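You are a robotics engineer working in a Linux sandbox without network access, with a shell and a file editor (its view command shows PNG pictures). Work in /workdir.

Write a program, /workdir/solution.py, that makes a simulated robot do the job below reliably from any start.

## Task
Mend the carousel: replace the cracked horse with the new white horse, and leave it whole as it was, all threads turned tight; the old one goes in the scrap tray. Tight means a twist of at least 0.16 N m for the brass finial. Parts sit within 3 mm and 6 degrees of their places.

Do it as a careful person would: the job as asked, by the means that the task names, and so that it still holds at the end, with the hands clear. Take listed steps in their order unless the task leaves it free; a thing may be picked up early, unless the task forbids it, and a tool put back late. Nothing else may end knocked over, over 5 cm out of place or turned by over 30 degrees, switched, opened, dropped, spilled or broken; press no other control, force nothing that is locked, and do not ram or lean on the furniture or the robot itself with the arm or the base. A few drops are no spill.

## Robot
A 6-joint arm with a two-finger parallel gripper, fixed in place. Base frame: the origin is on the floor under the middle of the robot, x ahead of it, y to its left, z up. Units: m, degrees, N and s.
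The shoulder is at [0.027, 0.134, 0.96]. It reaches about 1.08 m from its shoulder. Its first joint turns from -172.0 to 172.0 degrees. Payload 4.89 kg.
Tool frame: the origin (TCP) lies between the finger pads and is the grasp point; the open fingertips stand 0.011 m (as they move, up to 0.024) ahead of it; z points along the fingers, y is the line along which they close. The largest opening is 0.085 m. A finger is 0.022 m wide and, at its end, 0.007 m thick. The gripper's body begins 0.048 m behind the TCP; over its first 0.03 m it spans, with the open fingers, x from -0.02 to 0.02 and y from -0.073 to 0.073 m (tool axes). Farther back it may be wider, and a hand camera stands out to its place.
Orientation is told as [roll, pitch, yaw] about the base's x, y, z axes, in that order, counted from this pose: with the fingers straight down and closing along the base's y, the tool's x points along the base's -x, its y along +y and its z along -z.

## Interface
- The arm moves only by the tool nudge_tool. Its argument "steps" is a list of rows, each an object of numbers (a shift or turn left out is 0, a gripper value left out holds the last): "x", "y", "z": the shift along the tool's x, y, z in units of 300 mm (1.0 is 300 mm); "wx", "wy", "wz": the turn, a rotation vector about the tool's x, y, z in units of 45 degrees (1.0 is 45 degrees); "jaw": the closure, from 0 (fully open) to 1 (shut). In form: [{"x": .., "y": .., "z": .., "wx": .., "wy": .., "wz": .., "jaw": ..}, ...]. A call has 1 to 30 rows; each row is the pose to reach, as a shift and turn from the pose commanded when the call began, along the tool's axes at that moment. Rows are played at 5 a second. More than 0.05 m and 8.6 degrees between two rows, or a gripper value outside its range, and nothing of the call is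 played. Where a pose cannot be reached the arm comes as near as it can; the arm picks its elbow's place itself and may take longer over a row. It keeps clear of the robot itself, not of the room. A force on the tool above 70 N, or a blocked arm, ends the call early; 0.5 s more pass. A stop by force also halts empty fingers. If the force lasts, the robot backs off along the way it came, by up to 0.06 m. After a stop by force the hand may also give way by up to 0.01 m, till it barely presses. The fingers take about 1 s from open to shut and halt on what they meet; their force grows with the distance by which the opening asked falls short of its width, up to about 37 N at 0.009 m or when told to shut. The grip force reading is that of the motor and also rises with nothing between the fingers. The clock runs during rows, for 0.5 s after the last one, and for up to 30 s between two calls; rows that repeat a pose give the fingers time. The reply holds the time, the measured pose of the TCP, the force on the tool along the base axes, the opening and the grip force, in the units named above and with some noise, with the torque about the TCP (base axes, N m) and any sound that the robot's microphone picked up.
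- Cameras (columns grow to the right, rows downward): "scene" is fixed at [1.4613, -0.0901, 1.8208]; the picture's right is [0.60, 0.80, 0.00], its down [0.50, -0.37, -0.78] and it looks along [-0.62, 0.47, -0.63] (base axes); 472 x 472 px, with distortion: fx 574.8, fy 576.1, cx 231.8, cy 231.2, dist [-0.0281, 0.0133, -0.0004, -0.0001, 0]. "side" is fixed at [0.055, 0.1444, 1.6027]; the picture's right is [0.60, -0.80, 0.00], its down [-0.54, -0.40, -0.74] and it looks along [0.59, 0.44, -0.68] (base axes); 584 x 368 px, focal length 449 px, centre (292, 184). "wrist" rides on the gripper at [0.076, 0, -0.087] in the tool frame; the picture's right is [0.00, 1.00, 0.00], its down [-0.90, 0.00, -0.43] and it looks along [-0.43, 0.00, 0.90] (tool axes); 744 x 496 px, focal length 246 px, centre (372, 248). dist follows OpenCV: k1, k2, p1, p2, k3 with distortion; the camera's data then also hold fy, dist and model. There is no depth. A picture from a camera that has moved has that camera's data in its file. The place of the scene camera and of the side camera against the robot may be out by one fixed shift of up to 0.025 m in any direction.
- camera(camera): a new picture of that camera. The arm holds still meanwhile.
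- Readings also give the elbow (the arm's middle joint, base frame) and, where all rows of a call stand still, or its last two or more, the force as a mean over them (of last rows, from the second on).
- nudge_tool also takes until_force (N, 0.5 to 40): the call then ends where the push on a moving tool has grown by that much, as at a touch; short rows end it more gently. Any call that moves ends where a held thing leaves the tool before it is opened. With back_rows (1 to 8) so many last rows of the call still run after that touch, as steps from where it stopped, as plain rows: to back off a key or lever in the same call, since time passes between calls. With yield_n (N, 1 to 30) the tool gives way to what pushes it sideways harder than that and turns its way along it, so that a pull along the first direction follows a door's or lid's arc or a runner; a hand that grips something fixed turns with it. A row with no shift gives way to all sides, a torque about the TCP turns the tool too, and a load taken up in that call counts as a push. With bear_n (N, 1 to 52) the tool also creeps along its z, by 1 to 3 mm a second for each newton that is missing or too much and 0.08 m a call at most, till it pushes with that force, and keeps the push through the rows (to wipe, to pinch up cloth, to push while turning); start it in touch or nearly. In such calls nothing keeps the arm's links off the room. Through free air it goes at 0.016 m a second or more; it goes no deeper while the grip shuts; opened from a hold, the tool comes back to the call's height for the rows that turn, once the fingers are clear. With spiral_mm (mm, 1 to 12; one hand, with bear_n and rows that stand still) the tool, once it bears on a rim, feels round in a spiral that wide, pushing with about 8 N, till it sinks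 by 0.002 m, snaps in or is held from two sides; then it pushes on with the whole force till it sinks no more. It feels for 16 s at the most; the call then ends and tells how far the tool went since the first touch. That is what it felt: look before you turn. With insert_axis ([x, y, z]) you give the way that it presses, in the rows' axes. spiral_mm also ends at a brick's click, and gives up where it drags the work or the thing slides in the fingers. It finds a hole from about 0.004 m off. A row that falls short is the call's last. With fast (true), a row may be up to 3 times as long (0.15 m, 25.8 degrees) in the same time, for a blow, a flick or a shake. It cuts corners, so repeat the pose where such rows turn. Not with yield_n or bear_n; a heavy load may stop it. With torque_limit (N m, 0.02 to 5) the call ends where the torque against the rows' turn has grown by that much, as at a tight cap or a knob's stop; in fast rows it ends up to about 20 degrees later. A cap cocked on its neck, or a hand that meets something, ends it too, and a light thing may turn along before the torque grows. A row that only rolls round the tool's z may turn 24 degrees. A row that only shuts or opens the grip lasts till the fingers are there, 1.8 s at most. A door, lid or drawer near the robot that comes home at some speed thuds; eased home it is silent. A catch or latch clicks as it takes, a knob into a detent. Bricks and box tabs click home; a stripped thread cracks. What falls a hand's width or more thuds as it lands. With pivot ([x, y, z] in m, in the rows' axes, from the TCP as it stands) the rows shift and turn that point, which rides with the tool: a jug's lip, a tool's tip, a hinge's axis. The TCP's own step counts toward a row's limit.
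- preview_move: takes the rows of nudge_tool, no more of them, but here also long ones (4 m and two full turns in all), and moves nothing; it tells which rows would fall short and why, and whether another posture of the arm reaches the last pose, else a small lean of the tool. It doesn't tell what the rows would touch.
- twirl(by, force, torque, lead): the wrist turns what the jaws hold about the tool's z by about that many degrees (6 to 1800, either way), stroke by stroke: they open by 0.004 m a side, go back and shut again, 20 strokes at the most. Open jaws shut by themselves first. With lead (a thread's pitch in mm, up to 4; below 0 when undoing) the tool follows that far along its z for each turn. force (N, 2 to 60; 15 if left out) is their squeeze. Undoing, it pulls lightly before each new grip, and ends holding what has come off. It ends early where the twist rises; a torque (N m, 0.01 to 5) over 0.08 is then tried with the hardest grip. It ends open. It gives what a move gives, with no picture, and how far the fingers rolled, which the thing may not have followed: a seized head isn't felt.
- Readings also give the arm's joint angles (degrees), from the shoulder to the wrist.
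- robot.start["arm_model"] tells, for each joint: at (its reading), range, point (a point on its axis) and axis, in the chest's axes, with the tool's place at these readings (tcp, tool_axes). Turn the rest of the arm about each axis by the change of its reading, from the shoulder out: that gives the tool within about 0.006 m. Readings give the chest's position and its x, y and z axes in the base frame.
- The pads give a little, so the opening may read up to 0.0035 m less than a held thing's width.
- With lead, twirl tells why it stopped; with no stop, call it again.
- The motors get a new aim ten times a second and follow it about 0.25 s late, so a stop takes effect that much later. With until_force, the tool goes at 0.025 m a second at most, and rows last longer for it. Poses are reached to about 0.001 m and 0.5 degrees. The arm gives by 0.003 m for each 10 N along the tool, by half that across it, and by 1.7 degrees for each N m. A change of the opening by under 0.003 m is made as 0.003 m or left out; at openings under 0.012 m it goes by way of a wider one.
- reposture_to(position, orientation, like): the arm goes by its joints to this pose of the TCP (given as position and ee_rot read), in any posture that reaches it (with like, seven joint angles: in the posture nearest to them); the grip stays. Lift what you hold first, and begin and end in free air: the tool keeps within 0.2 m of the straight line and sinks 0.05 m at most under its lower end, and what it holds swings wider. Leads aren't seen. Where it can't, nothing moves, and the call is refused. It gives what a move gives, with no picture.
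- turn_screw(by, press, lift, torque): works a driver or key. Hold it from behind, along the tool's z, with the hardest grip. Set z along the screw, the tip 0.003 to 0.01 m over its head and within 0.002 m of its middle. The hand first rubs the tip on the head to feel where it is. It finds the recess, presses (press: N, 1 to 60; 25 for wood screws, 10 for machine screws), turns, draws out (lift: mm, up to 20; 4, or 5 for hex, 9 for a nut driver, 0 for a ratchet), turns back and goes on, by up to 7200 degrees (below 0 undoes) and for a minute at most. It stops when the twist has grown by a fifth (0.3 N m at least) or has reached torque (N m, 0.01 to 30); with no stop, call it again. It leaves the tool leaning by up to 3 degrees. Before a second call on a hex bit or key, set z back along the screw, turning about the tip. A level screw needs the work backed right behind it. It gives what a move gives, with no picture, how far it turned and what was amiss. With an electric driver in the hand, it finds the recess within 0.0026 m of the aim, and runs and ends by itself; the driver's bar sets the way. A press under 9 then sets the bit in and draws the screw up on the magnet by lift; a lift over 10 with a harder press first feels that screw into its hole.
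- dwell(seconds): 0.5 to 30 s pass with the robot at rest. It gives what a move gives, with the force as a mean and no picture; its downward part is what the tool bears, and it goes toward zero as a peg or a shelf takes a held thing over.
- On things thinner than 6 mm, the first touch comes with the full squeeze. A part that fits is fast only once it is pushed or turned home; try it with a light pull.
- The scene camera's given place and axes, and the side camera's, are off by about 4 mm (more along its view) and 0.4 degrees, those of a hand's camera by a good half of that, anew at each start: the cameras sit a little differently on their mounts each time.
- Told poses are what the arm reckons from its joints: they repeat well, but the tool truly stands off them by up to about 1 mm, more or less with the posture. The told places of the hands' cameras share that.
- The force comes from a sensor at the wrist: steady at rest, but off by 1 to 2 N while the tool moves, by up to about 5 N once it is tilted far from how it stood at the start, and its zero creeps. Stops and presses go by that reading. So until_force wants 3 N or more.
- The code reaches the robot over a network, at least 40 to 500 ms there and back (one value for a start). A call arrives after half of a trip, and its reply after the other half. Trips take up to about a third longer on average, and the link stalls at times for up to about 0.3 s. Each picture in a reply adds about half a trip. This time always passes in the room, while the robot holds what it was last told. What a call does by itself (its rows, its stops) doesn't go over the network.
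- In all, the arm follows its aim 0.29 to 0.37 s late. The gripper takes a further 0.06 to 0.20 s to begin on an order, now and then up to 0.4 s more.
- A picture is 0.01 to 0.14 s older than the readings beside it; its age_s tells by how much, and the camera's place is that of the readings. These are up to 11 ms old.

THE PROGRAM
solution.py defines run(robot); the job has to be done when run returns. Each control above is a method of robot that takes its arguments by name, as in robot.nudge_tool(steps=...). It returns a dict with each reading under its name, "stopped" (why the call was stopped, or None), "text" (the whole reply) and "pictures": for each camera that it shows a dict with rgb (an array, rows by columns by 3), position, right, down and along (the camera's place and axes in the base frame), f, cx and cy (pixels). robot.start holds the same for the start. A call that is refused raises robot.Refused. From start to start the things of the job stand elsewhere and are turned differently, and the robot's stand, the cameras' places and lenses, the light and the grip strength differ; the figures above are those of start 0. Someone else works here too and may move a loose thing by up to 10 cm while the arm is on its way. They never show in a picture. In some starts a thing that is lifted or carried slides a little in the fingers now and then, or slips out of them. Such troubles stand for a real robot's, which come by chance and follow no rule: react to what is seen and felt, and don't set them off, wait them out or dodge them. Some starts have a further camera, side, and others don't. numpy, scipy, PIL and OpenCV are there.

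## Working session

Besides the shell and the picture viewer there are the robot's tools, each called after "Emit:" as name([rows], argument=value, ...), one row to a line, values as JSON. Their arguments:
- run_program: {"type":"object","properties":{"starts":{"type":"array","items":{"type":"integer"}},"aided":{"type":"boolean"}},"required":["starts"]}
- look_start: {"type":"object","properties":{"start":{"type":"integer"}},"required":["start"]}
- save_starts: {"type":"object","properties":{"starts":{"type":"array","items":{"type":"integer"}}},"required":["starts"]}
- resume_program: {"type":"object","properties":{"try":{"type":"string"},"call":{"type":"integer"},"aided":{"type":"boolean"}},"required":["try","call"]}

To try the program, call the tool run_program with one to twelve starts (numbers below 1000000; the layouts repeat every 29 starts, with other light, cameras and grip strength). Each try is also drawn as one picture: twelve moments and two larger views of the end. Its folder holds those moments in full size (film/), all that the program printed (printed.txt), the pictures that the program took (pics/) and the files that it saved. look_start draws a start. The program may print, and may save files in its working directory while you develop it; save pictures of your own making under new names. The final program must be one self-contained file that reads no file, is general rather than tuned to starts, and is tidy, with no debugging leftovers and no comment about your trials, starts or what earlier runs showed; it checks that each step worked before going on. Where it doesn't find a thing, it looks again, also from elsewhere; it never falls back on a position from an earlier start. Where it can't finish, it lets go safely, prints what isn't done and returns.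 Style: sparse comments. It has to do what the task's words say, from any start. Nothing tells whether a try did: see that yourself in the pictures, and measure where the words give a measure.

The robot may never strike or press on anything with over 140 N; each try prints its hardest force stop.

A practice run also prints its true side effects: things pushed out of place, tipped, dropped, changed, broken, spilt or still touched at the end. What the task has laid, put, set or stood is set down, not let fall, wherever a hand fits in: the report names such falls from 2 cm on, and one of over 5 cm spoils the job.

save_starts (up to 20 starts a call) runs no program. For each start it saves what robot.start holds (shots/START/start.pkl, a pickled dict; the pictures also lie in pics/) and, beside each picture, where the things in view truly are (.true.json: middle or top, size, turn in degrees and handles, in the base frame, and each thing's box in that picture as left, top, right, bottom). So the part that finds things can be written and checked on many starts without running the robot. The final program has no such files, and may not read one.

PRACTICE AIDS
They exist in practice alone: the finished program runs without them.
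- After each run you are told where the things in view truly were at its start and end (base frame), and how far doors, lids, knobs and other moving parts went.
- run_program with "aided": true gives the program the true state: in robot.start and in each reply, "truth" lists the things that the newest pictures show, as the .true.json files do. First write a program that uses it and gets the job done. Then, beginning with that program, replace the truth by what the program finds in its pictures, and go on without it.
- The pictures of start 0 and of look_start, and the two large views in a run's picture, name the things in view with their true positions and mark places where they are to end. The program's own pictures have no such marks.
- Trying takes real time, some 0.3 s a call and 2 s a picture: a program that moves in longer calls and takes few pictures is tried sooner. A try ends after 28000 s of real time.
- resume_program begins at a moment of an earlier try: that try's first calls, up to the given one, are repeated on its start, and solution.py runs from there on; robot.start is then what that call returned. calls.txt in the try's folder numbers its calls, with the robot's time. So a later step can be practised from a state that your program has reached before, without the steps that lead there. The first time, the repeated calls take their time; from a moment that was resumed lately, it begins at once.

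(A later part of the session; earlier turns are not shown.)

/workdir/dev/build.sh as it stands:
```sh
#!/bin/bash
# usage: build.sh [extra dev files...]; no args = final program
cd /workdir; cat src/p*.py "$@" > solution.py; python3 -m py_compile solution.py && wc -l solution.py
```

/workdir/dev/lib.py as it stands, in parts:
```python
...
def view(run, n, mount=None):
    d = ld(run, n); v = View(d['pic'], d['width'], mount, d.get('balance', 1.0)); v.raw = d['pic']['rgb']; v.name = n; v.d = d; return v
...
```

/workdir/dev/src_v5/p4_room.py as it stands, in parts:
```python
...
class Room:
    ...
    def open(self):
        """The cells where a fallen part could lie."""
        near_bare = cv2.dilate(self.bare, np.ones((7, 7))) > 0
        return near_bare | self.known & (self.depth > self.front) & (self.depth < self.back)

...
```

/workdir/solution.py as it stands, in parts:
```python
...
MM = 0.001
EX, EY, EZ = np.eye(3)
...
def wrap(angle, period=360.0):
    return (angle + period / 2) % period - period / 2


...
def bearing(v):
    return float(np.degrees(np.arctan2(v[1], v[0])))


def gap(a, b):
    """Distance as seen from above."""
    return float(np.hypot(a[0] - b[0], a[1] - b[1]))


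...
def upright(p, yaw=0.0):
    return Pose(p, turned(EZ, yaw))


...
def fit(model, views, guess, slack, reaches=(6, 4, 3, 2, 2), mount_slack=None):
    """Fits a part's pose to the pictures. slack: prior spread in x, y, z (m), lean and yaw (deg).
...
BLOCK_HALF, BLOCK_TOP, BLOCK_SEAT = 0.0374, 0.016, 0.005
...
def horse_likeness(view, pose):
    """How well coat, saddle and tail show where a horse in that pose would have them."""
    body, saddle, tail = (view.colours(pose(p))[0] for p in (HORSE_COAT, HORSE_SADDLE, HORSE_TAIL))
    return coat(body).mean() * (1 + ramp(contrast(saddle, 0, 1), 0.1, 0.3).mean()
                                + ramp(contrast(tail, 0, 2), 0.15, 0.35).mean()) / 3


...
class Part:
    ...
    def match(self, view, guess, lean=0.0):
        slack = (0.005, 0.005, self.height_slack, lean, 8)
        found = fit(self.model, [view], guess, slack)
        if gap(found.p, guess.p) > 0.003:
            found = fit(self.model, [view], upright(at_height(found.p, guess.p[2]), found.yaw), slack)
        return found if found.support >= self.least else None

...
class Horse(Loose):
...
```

View /workdir/dev/o.png

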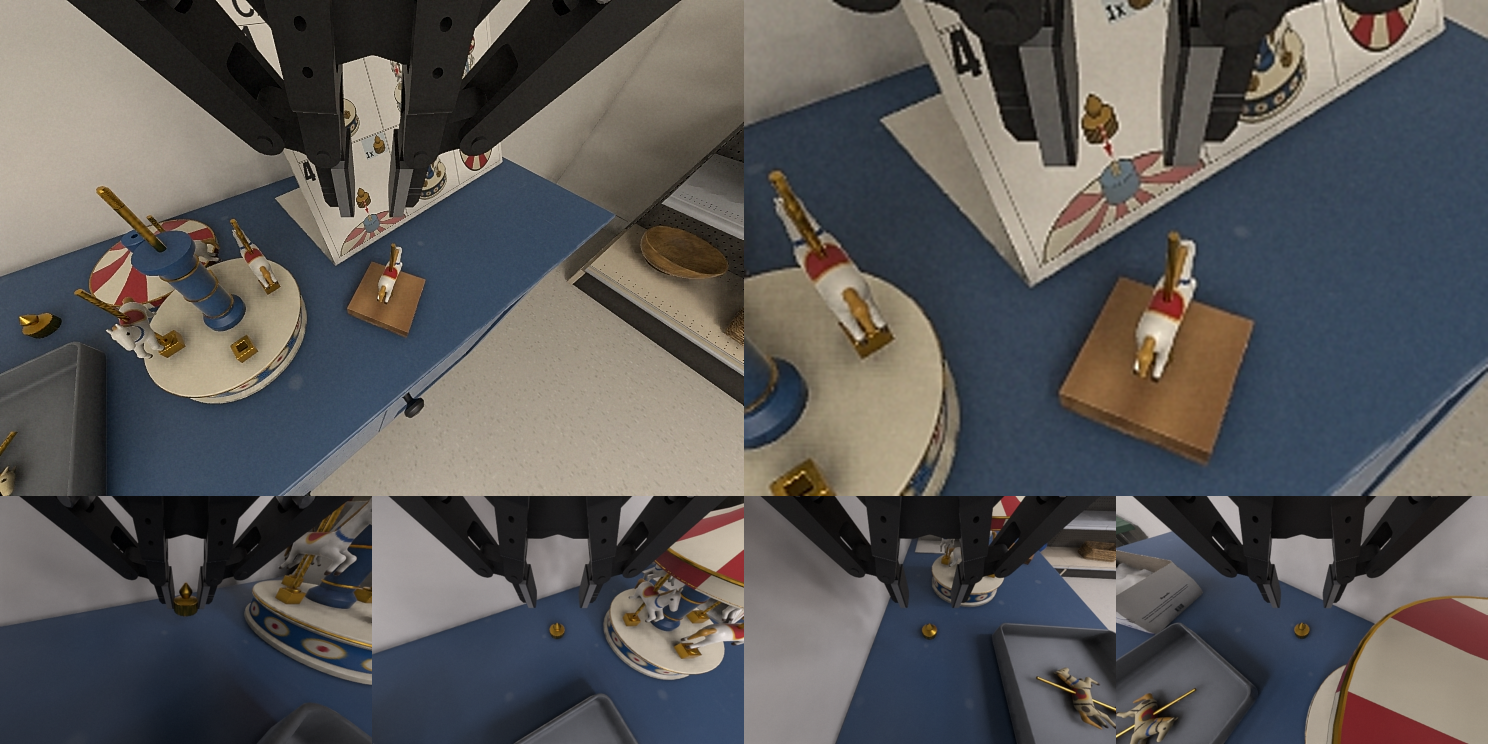

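```bash
cd /workdir && cat > dev/probe_state.py <<'E'


def run(robot):
    r = robot.start
    print({k: r[k] for k in ('time', 'position', 'ee_rot', 'force', 'torque', 'joint angles', 'elbow', 'stopped')})
    for c in ('scene', 'wrist'):
        t = robot.camera(camera=c).get('truth')
    print([(x['name'], x.get('centre')) for x in t or [] if 'finial' in x['name']])
E
dev/build.sh dev/probe_state.py; python3 - <<'E'
import json,glob,numpy as np
fs=sorted(glob.glob('/workdir/runs/039_start3016/pics/*wrist.json'))
for f in fs[41:51]:
    d=json.load(open(f)); ax=np.array([d[k] for k in ('right','down','along')]); C=np.array([[0,1,0],[-0.9028,0,-0.4301],[-0.4301,0,0.9028]])
    R=ax.T@C; p=np.array(d['position'])-R@np.array([0.0757,0,-0.0863])
    print(f.split('/')[-1][:3],p.round(3),'z',R[:,2].round(2),'yaw',np.degrees(np.arctan2(-R[1,0],-R[0,0])).round())
E
```

```text
1961 solution.py
192 [0.568 0.679 1.073] z [ 0.16  0.2  -0.97] yaw 53.0
201 [0.563 0.673 1.028] z [ 0.16  0.21 -0.96] yaw 53.0
203 [0.494 0.53  0.918] z [ 0.11  0.13 -0.99] yaw 51.0
205 [0.513 0.527 0.919] z [-0.06  0.16 -0.98] yaw 111.0
208 [0.487 0.548 0.918] z [ 0.17 -0.03 -0.99] yaw -9.0
210 [0.506 0.545 0.856] z [ 0. -0. -1.] yaw 51.0
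212 [0.5   0.588 1.17 ] z [-0.  0. -1.] yaw 73.0
219 [0.469 0.603 0.917] z [ 0.09  0.14 -0.99] yaw 56.0
221 [0.485 0.564 0.905] z [-0.05  0.5  -0.87] yaw 96.0
224 [0.46  0.62  0.918] z [ 0.17 -0.02 -0.98] yaw -4.0
```

Emit:
resume_program(try="039_start3016", call=178, aided=true)

```text
start 3016: the program ran to its end; ended at 335 s after 2 calls; force stops 1, the hardest at 70 N; side effects: carousel canopy is still touched; picture: runs/040_start3016/film.png
truly, at the start (base frame, m): carousel base middle [0.573, 0.685, 0.899], turned -23.0 degrees; white horse middle [0.722, 0.509, 0.855], turned -32.0 degrees; white horse middle [0.619, 0.666, 0.891], turned 67.0 degrees; white horse middle [0.591, 0.732, 0.891], turned 157.0 degrees; white horse middle [0.526, 0.704, 0.891], turned -113.0 degrees; striped canopy middle [0.573, 0.685, 0.961], turned -23.0 degrees; brass finial middle [0.573, 0.685, 1.004], turned -23.0 degrees; cracked horse middle [0.554, 0.639, 0.891], turned -23.0 degrees; scrap tray top [0.355, 0.565, 0.804], turned 0.0 degrees
truly, at the end (base frame, m): carousel base middle [0.573, 0.686, 0.899], turned -23.0 degrees; white horse middle [0.554, 0.639, 0.891], turned -24.0 degrees; white horse middle [0.619, 0.667, 0.891], turned 67.0 degrees; white horse middle [0.591, 0.732, 0.891], turned 157.0 degrees; white horse middle [0.527, 0.704, 0.891], turned -113.0 degrees; striped canopy middle [0.574, 0.686, 0.962], turned -22.0 degrees; brass finial middle [0.481, 0.618, 0.815], turned -8.0 degrees; cracked horse middle [0.352, 0.558, 0.811], turned -20.0 degrees; scrap tray top [0.355, 0.565, 0.804], turned 0.0 degrees; scrap tray middle [0.355, 0.565, 0.817], turned 0.0 degrees; top wrapping sideboard drawer middle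 [0.45, 0.574, 0.63], slid to 0.0 (shut 0.0, open 0.308); wooden block middle [0.721, 0.51, 0.808], turned -32.0 degrees; tissue box middle [0.098, 0.629, 0.836], turned 18.0 degrees
truly, parts that move: top wrapping sideboard drawer slides from 0 (shut) to 308 (open) mm: 0 at the start, 0 to 0 on the way, 0 at the end; middle wrapping sideboard drawer slides from 0 (shut) to 308 (open) mm: 0 at the start, 0 to 0 on the way, 0 at the end
{'time': 334.1, 'position': [0.4802, 0.6196, 0.8684], 'ee_rot': [0.0, -0.1, 50.5], 'force': [0.0, -0.6, 0.1], 'torque': [0.11, 0.0, 0.01], 'joint angles': [45.5, 41.6, 0.0, 73.8, 115.4, 90.0, -5.0], 'elbow': [0.252, 0.2059, 1.278], 'stopped': 'stopped in row 14: the force on the tool passed its limit at 70 N (the readings are from after the stop); the commanded pose is now the measured one'}
[('brass finial', [0.481, 0.618, 0.815])]
```

```bash
cd /workdir && cp dev/final_039.py solution.py; cat > dev/block_test.py <<'E'
import sys,re; sys.path.insert(0,'/workdir')
from dev.lib import *
h=Horse('h',horse_model); rows=[]
for f in sorted(glob.glob('/workdir/runs/0[23][0-9]_start*/printed.txt')):
    run=f.split('/')[-2]
    if run[:3] not in ('028','029','031','036','038'): continue
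    L=open(f).read().split('\n'); got=[]
    for a,b in zip(L,L[1:]):
        m=re.match(r'SPOT block (v\d+) \[(.*?)\] yaw (\S+)',b)
        if m and 'take_new' in a and len(got)<2:
            d=ld(run,m[1]); v=view(run,m[1],d['mount']); blk=upright(np.array(m[2].split(),float)*MM,float(m[3]))
            t=min([t for t in d['truth'] if t['name']=='white horse'],key=lambda t:gap(t['centre'],blk.p))
            k0=round(wrap(t['yaw']-blk.yaw)/90)
            P=[blk@upright(BLOCK_SEAT*EZ,90*(k0+k)) for k in range(4)]
            lk=[horse_likeness(v,p) for p in P]
            su=[fit(horse_model,[v],p,(0.002,0.002,0.0007,1.5,4)).support for p in P]
            got.append((lk,su,wrap(bearing(blk.p-v.eye)-t['yaw'])))
    if len(got)==2: rows.append((run,got))
rows.sort(key=lambda r:r[1][0][0][0])
for run,g in rows[:9]+rows[-1:]: print(run,int(run.split('start')[1])%29,'ang %.0f'%g[0][2],np.round(g[0][0],2),np.round(g[0][1],2),'| close',np.round(g[1][0],2),np.round(g[1][1],2))
for i in (0,1):
    A=np.array([g[i][0] for _,g in rows]); S=np.array([g[i][1] for _,g in rows])
    print('like',np.percentile(A[:,0],[0,10,50]).round(2),'wrong max',A[:,1:].max().round(2),'sup',np.percentile(S[:,0],[0,10,50]).round(2),'wrong',S[:,1:].max().round(2))
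E
timeout 550 python3 dev/block_test.py
```

```text
029_start60 2 ang 15 [0.79 0.04 0.62 0.1 ] [0.77 0.17 0.63 0.21] | close [1.   0.13 0.35 0.3 ] [0.86 0.45 0.34 0.41]
028_start80 22 ang 30 [0.8  0.   0.66 0.01] [0.81 0.21 0.61 0.26] | close [0.89 0.16 0.33 0.26] [0.9  0.42 0.39 0.4 ]
028_start82 24 ang 22 [0.8  0.01 0.63 0.07] [0.77 0.15 0.53 0.18] | close [0.9  0.31 0.48 0.29] [0.82 0.38 0.38 0.33]
029_start59 1 ang 38 [0.8  0.   0.67 0.06] [0.87 0.19 0.57 0.23] | close [1.   0.1  0.33 0.3 ] [0.92 0.47 0.41 0.5 ]
029_start70 12 ang 35 [0.8  0.   0.67 0.02] [0.78 0.17 0.53 0.22] | close [1.   0.1  0.37 0.29] [0.81 0.43 0.36 0.46]
031_start86 28 ang 28 [0.8  0.   0.67 0.1 ] [0.82 0.17 0.6  0.2 ] | close [0.99 0.1  0.29 0.29] [0.89 0.47 0.41 0.52]
036_start1996 24 ang 22 [0.8  0.01 0.61 0.12] [0.8  0.17 0.52 0.15] | close [0.9  0.2  0.51 0.25] [0.87 0.36 0.37 0.36]
036_start2000 28 ang 28 [0.8  0.   0.67 0.07] [0.72 0.18 0.62 0.21] | close [1.   0.1  0.38 0.24] [0.88 0.43 0.39 0.44]
036_start2003 2 ang 15 [0.8  0.02 0.6  0.09] [0.74 0.11 0.54 0.2 ] | close [1.   0.1  0.35 0.28] [0.78 0.38 0.33 0.41]
038_start2014 13 ang 71 [1.   0.05 0.56 0.25] [0.91 0.38 0.51 0.44] | close [1.   0.1  0.33 0.2 ] [0.91 0.47 0.45 0.48]
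like [0.79 0.8  0.9 ] wrong max 0.67 sup [0.72 0.78 0.89] wrong 0.63
like [0.89 1.   1.  ] wrong max 0.51 sup [0.78 0.83 0.91] wrong 0.6
```

```bash
cd /workdir; ls; wc -l src/*.py; cat dev/build.sh; cat src/p6_steps.py
```

```text
__pycache__
dev
pics
runs
shots
solution.py
src
start0
   15 src/p0_head.py
  284 src/p1_geom.py
  472 src/p2_parts.py
  150 src/p3_arm.py
  127 src/p4_room.py
  418 src/p5_job.py
  487 src/p6_steps.py
 1953 total
#!/bin/bash
# usage: build.sh [extra dev files...]; no args = final program
cd /workdir; cat src/p*.py "$@" > solution.py; python3 -m py_compile solution.py && wc -l solution.py


# ---------------------------------------------------------------- the job

STROKE, ATTEMPTS = 236.0, 5
TIGHT, FIRM = 0.16, 0.23
STROKE_RISE = PITCH * STROKE / 360


class Job(Bench):
    def __init__(self, robot):
        super().__init__(robot)
        self.rise, self.threaded = 0.0, True
        self.pulled = self.scrapped = False
        self.sweep = self.canopy_yaw = None

    def survey(self):
        """Finds everything, and calibrates the hand camera on the canopy."""
        arm, canopy = self.arm, self.canopy
        canopy.height_slack = 0.006
        chart = Chart((0, 0), 1.0, 0.006)
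        maps = [np.abs(stripe_map(chart, View(picture), TABLE + CANOPY_SEAT)).astype(np.float32)
                for picture in arm.robot.start['pictures'].values()]
        for cell in chart.peaks(sum(cv2.dilate(m, np.ones((9, 9))) + 0.3 * m for m in maps), 0.2, 0.0):
            self.centre = at_height(chart.xy[cell], TABLE)
            with suppress(Trouble):
                first = self.search(canopy)
                break
        else:
            raise Trouble('the carousel is not found')
        gains = CREAM / np.median(first.colours(canopy.pose(CREAM_STRIPES))[0], 0)
        first.rgb *= gains
        arm.balance *= gains
        facing = Room([first], canopy.pose.p).facing
        views = [self.sight(canopy, lambda: hand(canopy.pose.p + 0.1 * EZ - 0.08 * heading(facing), facing, 25), 0.045)]
        high = min(facing + STROKE / 2, joints(finial_grip(canopy.pose.p, facing))[1] + ROLL_LIMIT - 8)
        self.sweep = high - STROKE, high
        for yaw in np.linspace(high, high - STROKE, 3):
            views.append(self.sight(canopy, lambda: self.over_finial(yaw)))
        self.calibrate([first] + views)
        self.centre = at_height(canopy.pose.p, TABLE)
        self.room = Room(views[1:], self.centre)
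        self.room.see(first, views[0])
        for part in (self.tray, self.block):
            if not any(part.spot(view, self.centre) for view in [first] + views):
                self.search(part)
        for point, radius in ((self.centre, 0.13), (self.tray.pose.p, 0.15), (self.block.pose.p, 0.1)):
            self.room.explain(point, radius)

    def calibrate(self, views):
        """Corrects the camera's mount so that all views show the canopy in one place."""
        canopy = self.canopy
        guess = upright(at_height(canopy.pose.p, TABLE + CANOPY_SEAT), canopy.pose.yaw)
        pose = fit(canopy_model, views, guess, (0.005, 0.005, 0.001, 0, 3), (16, 12, 9, 6, 4, 3, 2, 2),
                   np.r_[[0.003] * 3, np.radians([0.4] * 3)])
        if not all((seen := canopy.match(view, pose)) and gap(seen.p, pose.p) < 0.002 for view in views):
            self.arm.mount[:] = 0
            raise Trouble('the views of the canopy do not agree')
        canopy.pose, canopy.height_slack = pose, Part.height_slack

    # ---- the finial

    def over_finial(self, yaw):
        return finial_grip(self.canopy.pose((0, 0, HUB_TOP + 0.03)), yaw)

    def grip_on_rod(self, yaw):
        """Grips the finial if it is seen on the rod, and tells whether it was."""
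        view = self.sight(self.canopy, lambda: self.over_finial(yaw), 0.045)
        self.centre = at_height(self.canopy.pose.p, TABLE)
        self.tray.spot(view)
        self.block.spot(view)
        pose = upright(self.canopy.pose((0, 0, HUB_TOP + self.rise)))
        if not self.threaded and gold(view.colours(pose(FINIAL_MARKS[GOLD][:, :3]))[0]).mean() < 0.55:
            self.finial.fallen = True
            return False
        self.finial.pose, self.finial.fallen = pose, False
        self.grip(self.finial, finial_grip(pose.p, yaw))
        return True

    def regrip(self, yaw, opening):
        """Opens, goes round to that yaw on the carousel's axis, and closes to the opening."""
        arm = self.arm
        arm.jaws(FINIAL_WIDTH + 0.009)
        arm.roll(to_state(arm.aim)[5] - yaw)
        seen = self.canopy.match(arm.look(), self.canopy.pose)
        if seen and gap(seen.p, self.canopy.pose.p) > 0.0015:
            self.canopy.pose = seen
        self.finial.pose = upright(self.canopy.pose((0, 0, HUB_TOP + self.rise)))
        arm.settle(finial_grip(self.finial.pose.p, yaw))
        arm.jaws(opening)
        self.grasp = self.finial.squeezed(arm.tool.inv() @ self.finial.pose)
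        self.check_grip()

    def pull_test(self, force):
        """Tells whether the thread holds the finial; if not, it is lifted off the rod."""
        arm = self.arm
        low = arm.tool.p[2]
        arm.touch(raised(arm.aim, 0.008), force)
        self.check_grip()
        self.threaded = arm.tool.p[2] < low + 0.0015
        if not self.threaded:
            arm.go(Pose(at_height(arm.aim.p, low + 0.012), arm.aim.R), pace=0.004)
        return self.threaded

    def canopy_room(self):
        """The spot that is kept free for the canopy while that is still to come off."""
        due = self.canopy.pose.p[2] > TABLE + 0.05 and not self.pulled
        return [disc(self.parking(self.canopy)[0], CANOPY_RADIUS, 0)] if due else []

    def retrieve_finial(self):
        if self.finial.fallen:
            self.stand(self.finial, self.canopy_room())

    def unscrew(self):
        for _ in range(16):
            if self.threaded:
                self.rise = min(self.rise + STROKE_RISE, THREAD)
                share = 1.0 if self.rise < THREAD else 0.5
                self.arm.roll(-share * STROKE, -share * STROKE_RISE)
            if self.rise == THREAD and not self.pull_test(3.0):
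                return
            self.regrip(self.sweep[0], 0.0)
        raise Trouble('the finial does not come off')

    def remove_finial(self):
        finial = self.finial
        point, yaw = self.parking(finial, self.canopy_room())
        if not self.held:
            if not self.grip_on_rod(self.sweep[0]):
                return
            self.unscrew()
        self.look()
        self.lay(upright(point, finial.pose.yaw + yaw - to_state(self.arm.tool)[5]))
        finial.fallen = not finial.spot(self.look())

    def take_finial(self):
        finial = self.finial
        yaw = self.stand(finial)
        self.sight(finial, lambda: finial_grip(at_height(finial.pose.p, TABLE + 0.03), yaw), 0.045)
        self.grip(finial, finial_grip(finial.pose.p, yaw))
        self.arm.go(raised(self.arm.aim, 0.012), pace=0.006)

    def over_rod(self):
        canopy = self.canopy
        for _ in range(4):
            self.centre = at_height(canopy.pose.p, TABLE)
            self.carry(finial_grip(self.centre + (ROD_TOP + 0.012) * EZ, self.sweep[1] - STROKE / 2))
            if not canopy.spot(self.look()):
                self.search(canopy)
            elif gap(self.centre, canopy.pose.p) < 0.008:
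                return
        raise Trouble('the canopy does not stay put')

    def start_thread(self):
        """The fingers keep hold of the finial until its thread has caught."""
        arm = self.arm
        for nudge in NUDGES:
            self.over_rod()
            tip = at_height(self.canopy.pose.p + nudge, TABLE + ROD_TOP)
            above = self.tool_for(upright(tip + 0.01 * EZ, self.finial.pose.yaw))
            arm.settle(above)
            arm.touch(raised(above, -0.019))
            self.check_grip()
            arm.roll(STROKE / 2, step=12.0, bear_n=3.0)
            if self.pull_test(5.0):
                self.rise = THREAD - STROKE_RISE / 2
                return
        raise Trouble('the thread does not catch')

    def screw_on(self):
        arm, finial = self.arm, self.finial
        if self.held:
            ready = not finial.fallen and abs(arm.width - FINIAL_WIDTH) < 0.0028 and finial.pose.lean < 8
        else:
            ready = gap(finial.pose.p, self.canopy.pose.p) < 0.03 and self.grip_on_rod(self.room.facing)
        if not ready:
            self.take_finial()
        if not self.threaded:
            self.start_thread()
        for _ in range(16):
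            self.regrip(self.sweep[1], FINIAL_WIDTH - 0.0035)
            slow = self.rise < STROKE_RISE + 0.7 * PITCH
            stopped = arm.roll(STROKE, min(STROKE_RISE, self.rise), 9.0 if slow else 24.0, torque_limit=0.08)
            self.rise = max(self.rise - PITCH * (self.sweep[1] - to_state(arm.tool)[5]) / 360, 0.0)
            if stopped and slow:
                break
        self.rise = 0.0
        self.tighten()
        self.release()

    def tighten(self):
        """Turns on by small steps with the hardest grip; the twist is read after each, at rest."""
        arm, twist = self.arm, 0.0
        arm.jaws(FINIAL_WIDTH + 0.009)
        idle = arm.reply['torque'][2]
        self.regrip(self.room.facing, 0.0)
        for _ in range(24):
            arm.roll(4.0)
            twist = max(twist, arm.reply['torque'][2] - idle)
            if twist >= FIRM:
                return
        if twist < TIGHT + 0.02:
            raise Trouble('the finial does not get tight')

    # ---- the canopy

    def take_canopy(self):
        canopy = self.canopy

        def grip():
            grips = [hub_grip(canopy.pose.p, outward(canopy.pose.p) + swing) for swing in (0, 30, -30, 60, -60)]
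            obstacles = self.obstacles(canopy, 'rod')
            best = max(grips, key=lambda tool: min(ease(tool, obstacles, 0.045), 0.005))
            if canopy.pose.p[2] < TABLE + 0.05 and ease(best, obstacles, 0.045) < 0:
                canopy.fallen = True
                raise Trouble('the canopy stands in an awkward place')
            return best

        view = self.search(canopy)
        self.tray.spot(view)
        self.block.spot(view)
        self.sight(canopy, lambda: backed(grip(), 0.035), 0.045)
        on_column = canopy.pose.p[2] > TABLE + 0.05
        if on_column:
            self.centre, self.canopy_yaw = at_height(canopy.pose.p, TABLE), self.canopy_yaw or canopy.pose.yaw
        self.grip(canopy, grip())
        self.arm.go(raised(self.arm.aim, ROD_TOP - CANOPY_SEAT + 0.008 if on_column else 0.02), pace=0.01)

    def canopy_sits(self):
        """Looks whether the canopy is on its column."""
        canopy, seat = self.canopy, upright(self.centre + CANOPY_SEAT * EZ, self.canopy.pose.yaw)
        if canopy.fallen:
            self.travel(next(self.overviews()))
        before, canopy.pose = canopy.pose, seat
        sits = canopy.spot(self.look()) and close(upright(canopy.pose.p), upright(seat.p), 0.005, 1)
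        canopy.pose, canopy.fallen = canopy.pose if sits else before, not sits
        return sits

    def remove_canopy(self):
        canopy = self.canopy
        if not canopy.fallen or not self.held and self.canopy_sits():
            point, yaw = self.parking(canopy)
            if not self.held:
                self.take_canopy()
            self.look()
            self.lay(upright(point, canopy.pose.yaw + yaw - to_state(self.arm.tool)[5]))
            canopy.fallen = not canopy.spot(self.look())
        if canopy.fallen:
            self.stand(canopy)

    def close_canopy(self):
        canopy = self.canopy
        if canopy.fallen:
            if not self.held and self.canopy_sits():
                return
            self.stand(canopy)
        if not self.held:
            self.take_canopy()
        self.look()

        def above(yaw):
            return self.tool_for(upright(self.base.pose((ROD_TOP + 0.01) * EZ), yaw))

        # As it was if the arm can do that; else turned on by whole stripes.
        turn = max(self.canopy_yaw + 60 * np.array([0, 1, -1, 2, -2, 3]), key=lambda yaw: (
            abs(wrap(to_state(above(yaw))[5] - outward(self.centre))) < 80, min(spare(above(yaw)), 0.003)))
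        self.carry(above(turn))
        self.look()
        self.seat(lambda: upright(self.base.pose(CANOPY_SEAT * EZ), turn), ROD_TOP - CANOPY_SEAT - CANOPY_BORE,
                  self.base)
        self.release()
        self.centre = at_height(self.base.pose.p, TABLE)
        if not self.canopy_sits():
            raise Trouble('the canopy does not sit on its column')

    # ---- the horses

    def place(self):
        return socket_pose(self.base.pose, self.socket)

    def find_cracked(self):
        base, facing = self.base, self.room.facing
        for swing in (0, 50, -50):
            self.travel(hand(at_height(self.centre - 0.07 * heading(facing + swing), 1.04), facing + swing, 20), 0.02)
            view = self.look()
            if not base.spot(view, self.centre):
                view = self.search(base)
            self.centre = at_height(base.pose.p, TABLE)
            tans = [tanness(view, socket_pose(base.pose, k)) for k in range(4)]
            if max(tans) > 0.3:
                self.socket = int(np.argmax(tans))
                self.old.pose = self.place()
                return
        raise Trouble('no horse looks cracked')

    def in_socket(self, horse):
        """Looks at the socket from close by, and tells whether that horse stands in it."""
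        view = self.sight(self.base, lambda: backed(pole_grip(self.place(), 0, 35), 0.035), 0.018)
        self.centre = at_height(self.base.pose.p, TABLE)
        found = horse.match(view, self.place(), 1.5)
        tan = tanness(view, self.place()) * (1 if horse is self.old else -1)
        if found and tan > 0.2 and horse_likeness(view, found) > 0.5 and close(found, self.place(), 0.003, 8):
            horse.pose = found
            return True
        return False

    def gate(self, towards):
        """A pose beside the socket by which a horse gets in or out without passing over the others."""
        steps = ((0.07, -0.01), (-0.07, -0.01), (0.045, -0.035), (-0.045, -0.035), (0, -0.05))
        return min((self.place() @ upright((x, y, CARRY - TABLE - DECK)) for x, y in steps),
                   key=lambda pose: gap(pose.p, towards))

    def beds(self):
        old = self.old
        yaw = old.pose.course if old.pose.lean > 45 else to_state(self.arm.tool)[5]
        return rests(old, self.tray.pose(TRAY_FLOOR * EZ), old.lying(), yaw)

    def take_old(self):
        """Takes the cracked horse from its socket, or from wherever it has fallen."""
        arm, old = self.arm, self.old
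        if gap(old.pose.p, self.place().p) < 0.03 and self.in_socket(old):
            self.grip(old, pole_grip(old.pose, 0, 35))
            self.pulled = True
            arm.go(raised(arm.aim, CARRY - old.pose.p[2]), pace=0.006)
            self.look()
            arm.go(raised(arm.aim, CARRY - old.pose.p[2]), self.tool_for(self.gate(self.tray.pose.p)), pace=0.03)
        elif self.pulled:
            self.scrapped = False
            self.locate(old)
            self.scrapped = self.in_tray(old.pose)
            self.pick_up(old, self.beds())
        else:
            raise Trouble('the cracked horse is not seen in its socket')

    def scrap_old(self):
        old, tray = self.old, self.tray
        if not self.held:
            self.take_old()
        for _ in range(4):
            before, carried = tray.pose, self.arm.tool @ self.grasp
            self.carry(self.tool_for(old.resting(at_height(tray.pose.p, TABLE + TRAY_TOP + 0.013), carried.R)))
            if not tray.spot(self.look()):
                self.search(tray)
            elif gap(before.p, tray.pose.p) < 0.01:
                break
        self.lay(self.reachable(self.beds()))
        self.locate(old)
        self.scrapped = self.in_tray(old.pose)
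        if not self.scrapped:
            raise Trouble('the cracked horse does not lie in the tray')

    def in_tray(self, horse):
        balls = placed(self.tray.pose.inv() @ horse, HORSE_BALLS)
        return np.abs(balls[:, :2]).max() < TRAY_HALF and (balls[:, 2] - balls[:, 3]).min() < TRAY_FLOOR + 0.005

    def take_new(self):
        """Takes the new horse off its block. Tells whether it stood there."""
        arm, new, block = self.arm, self.new, self.block

        def aloof():
            away = outward(block.pose.p)
            return eased(hand(at_height(block.pose.p - 0.06 * heading(away), 1.02), away + 20, 15))

        view = self.sight(block, aloof, 0.018)
        stand = max((upright(BLOCK_SEAT * EZ, 90 * k) for k in range(4)),
                    key=lambda pose: horse_likeness(view, block.pose @ pose))
        if horse_likeness(view, block.pose @ stand) < 0.5:
            return False
        obstacles = self.obstacles(new)

        def margin(choice):
            here, there = (pole_grip(pose, *choice) for pose in (block.pose @ stand, self.place()))
            return min(0.012, ease(here, obstacles, 0.02), spare(there), spare(raised(there, 0.03)))

        choice = max(((swing, tilt) for tilt in (25, 35, 10) for swing in (0, -15, 15, -30, 30, -45, 45)), key=margin)
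        view = self.sight(block, lambda: backed(pole_grip(block.pose @ stand, *choice), 0.035), height=0.99)
        found = new.match(view, block.pose @ stand, 1.5)
        if not found:
            return False
        new.pose = found
        self.grip(new, pole_grip(new.pose, *choice))
        arm.go(raised(arm.aim, 0.02), pace=0.006)
        return True

    def stand_new(self):
        """Puts the new horse back on its block after a fall, or else where it can be gripped for that."""
        new, block = self.new, self.block
        if not self.held:
            new.pose = new.pose or block.pose
            self.locate(new)
        yaws = sorted(block.pose.yaw + 90 * np.arange(4), key=lambda yaw: abs(wrap(yaw + 90 - outward(block.pose.p))))
        goals = [upright(block.pose(BLOCK_SEAT * EZ), yaw) for yaw in yaws]
        if not self.held:
            self.pick_up(new, goals)
        goal = self.reachable([] if self.astray else goals)
        if goal.lean > 1:
            self.lay(goal)
            return
        stand = block.pose.inv() @ goal
        self.carry(self.tool_for(raised(goal, 0.03)))
        block.spot(self.look())
        self.seat(lambda: block.pose @ stand, PEG, block)
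        self.release()

    def fit_new(self):
        arm, new, base = self.arm, self.new, self.base
        for _ in range(6):
            if self.held and self.fit_to_seat() or not self.held and self.take_new():
                break
            if not self.held and new.pose and gap(new.pose.p, self.place().p) < 0.03 and self.in_socket(new):
                return
            self.stand_new()
        else:
            raise Trouble('the new horse cannot be taken')
        base.spot(self.look())
        for _ in range(3):
            self.centre = at_height(base.pose.p, TABLE)
            self.carry(self.tool_for(self.gate(new.pose.p)))
            if not base.spot(self.look()):
                self.search(base)
            elif gap(self.centre, base.pose.p) < 0.008:
                break
        arm.go(self.tool_for(raised(self.place(), CARRY - TABLE - DECK)), pace=0.02)
        base.spot(self.look())
        self.seat(self.place, PEG, base)
        self.release()
        if not self.in_socket(new):
            raise Trouble('the new horse does not sit in its socket')

    def fit_to_seat(self):
        """Tells whether the horse is held so that the hand stays outside the carousel."""
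        return ease(self.tool_for(self.place()), self.obstacles('column', 'rod'), 0.02) > 0.003 \
            and self.grasp.inv().R[1, 2] > 0.1 and not self.astray

    # ---- when a step has failed

    def recover(self):
        """Gets the hand into free air; it keeps what it holds, unless the thread holds that too."""
        arm = self.arm
        arm.feel(2.0)
        if self.held is self.finial and self.threaded:
            self.release()
        if not self.held:
            arm.jaws(max(arm.width, 0.02) + 0.004 * (arm.width < 0.04))
        with suppress(Trouble):
            arm.go(eased(raised(arm.aim, 0.02)), pace=0.01)
        if self.held:
            self.look()

    def finish(self):
        """Puts down what is still held, and takes the hand away."""
        part = self.held
        with suppress(Trouble):
            if part:
                attitudes = part.lying() if isinstance(part, Horse) else part.standing() + part.lying()
                self.lay(self.reachable(self.parked(part, attitudes)))
        with suppress(Trouble):
            if self.centre is not None:
                self.travel(next(self.overviews()))


def run(robot):
    job = Job(robot)
    steps = [(job.survey, 'find the parts'), (job.remove_finial, 'take the finial off'),
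             (job.retrieve_finial, 'stand the finial up'), (job.remove_canopy, 'take the canopy off'),
             (job.find_cracked, 'find the cracked horse'), (job.retrieve_finial, 'stand the finial up'),
             (job.scrap_old, 'lay the cracked horse in the tray'), (job.fit_new, 'fit the new horse'),
             (job.close_canopy, 'put the canopy back'), (job.screw_on, 'screw the finial tight')]
    failures = 0
    while steps and failures < ATTEMPTS:
        step, task = steps[0]
        try:
            step()
            steps, failures = steps[1:], 0
        except (Trouble, robot.Refused) as trouble:
            failures += 3 if isinstance(trouble, Lost) else 1
            print(f'Could not {task}: {trouble}.')
            with suppress(Trouble, robot.Refused):
                job.recover()
            can_wait = step == job.retrieve_finial or step == job.scrap_old and job.pulled
            if failures >= 3 and can_wait and not job.held:
                steps, failures = steps[1:], 0
    with suppress(robot.Refused):
        job.finish()
    undone = [task for step, task in steps if step not in (job.retrieve_finial, job.scrap_old)]
    undone[:0] = ['lay the cracked horse in the tray'] * (not job.scrapped)
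    print('Not done: ' + '; '.join(undone) + '.' if undone else 'The carousel is mended.')
```

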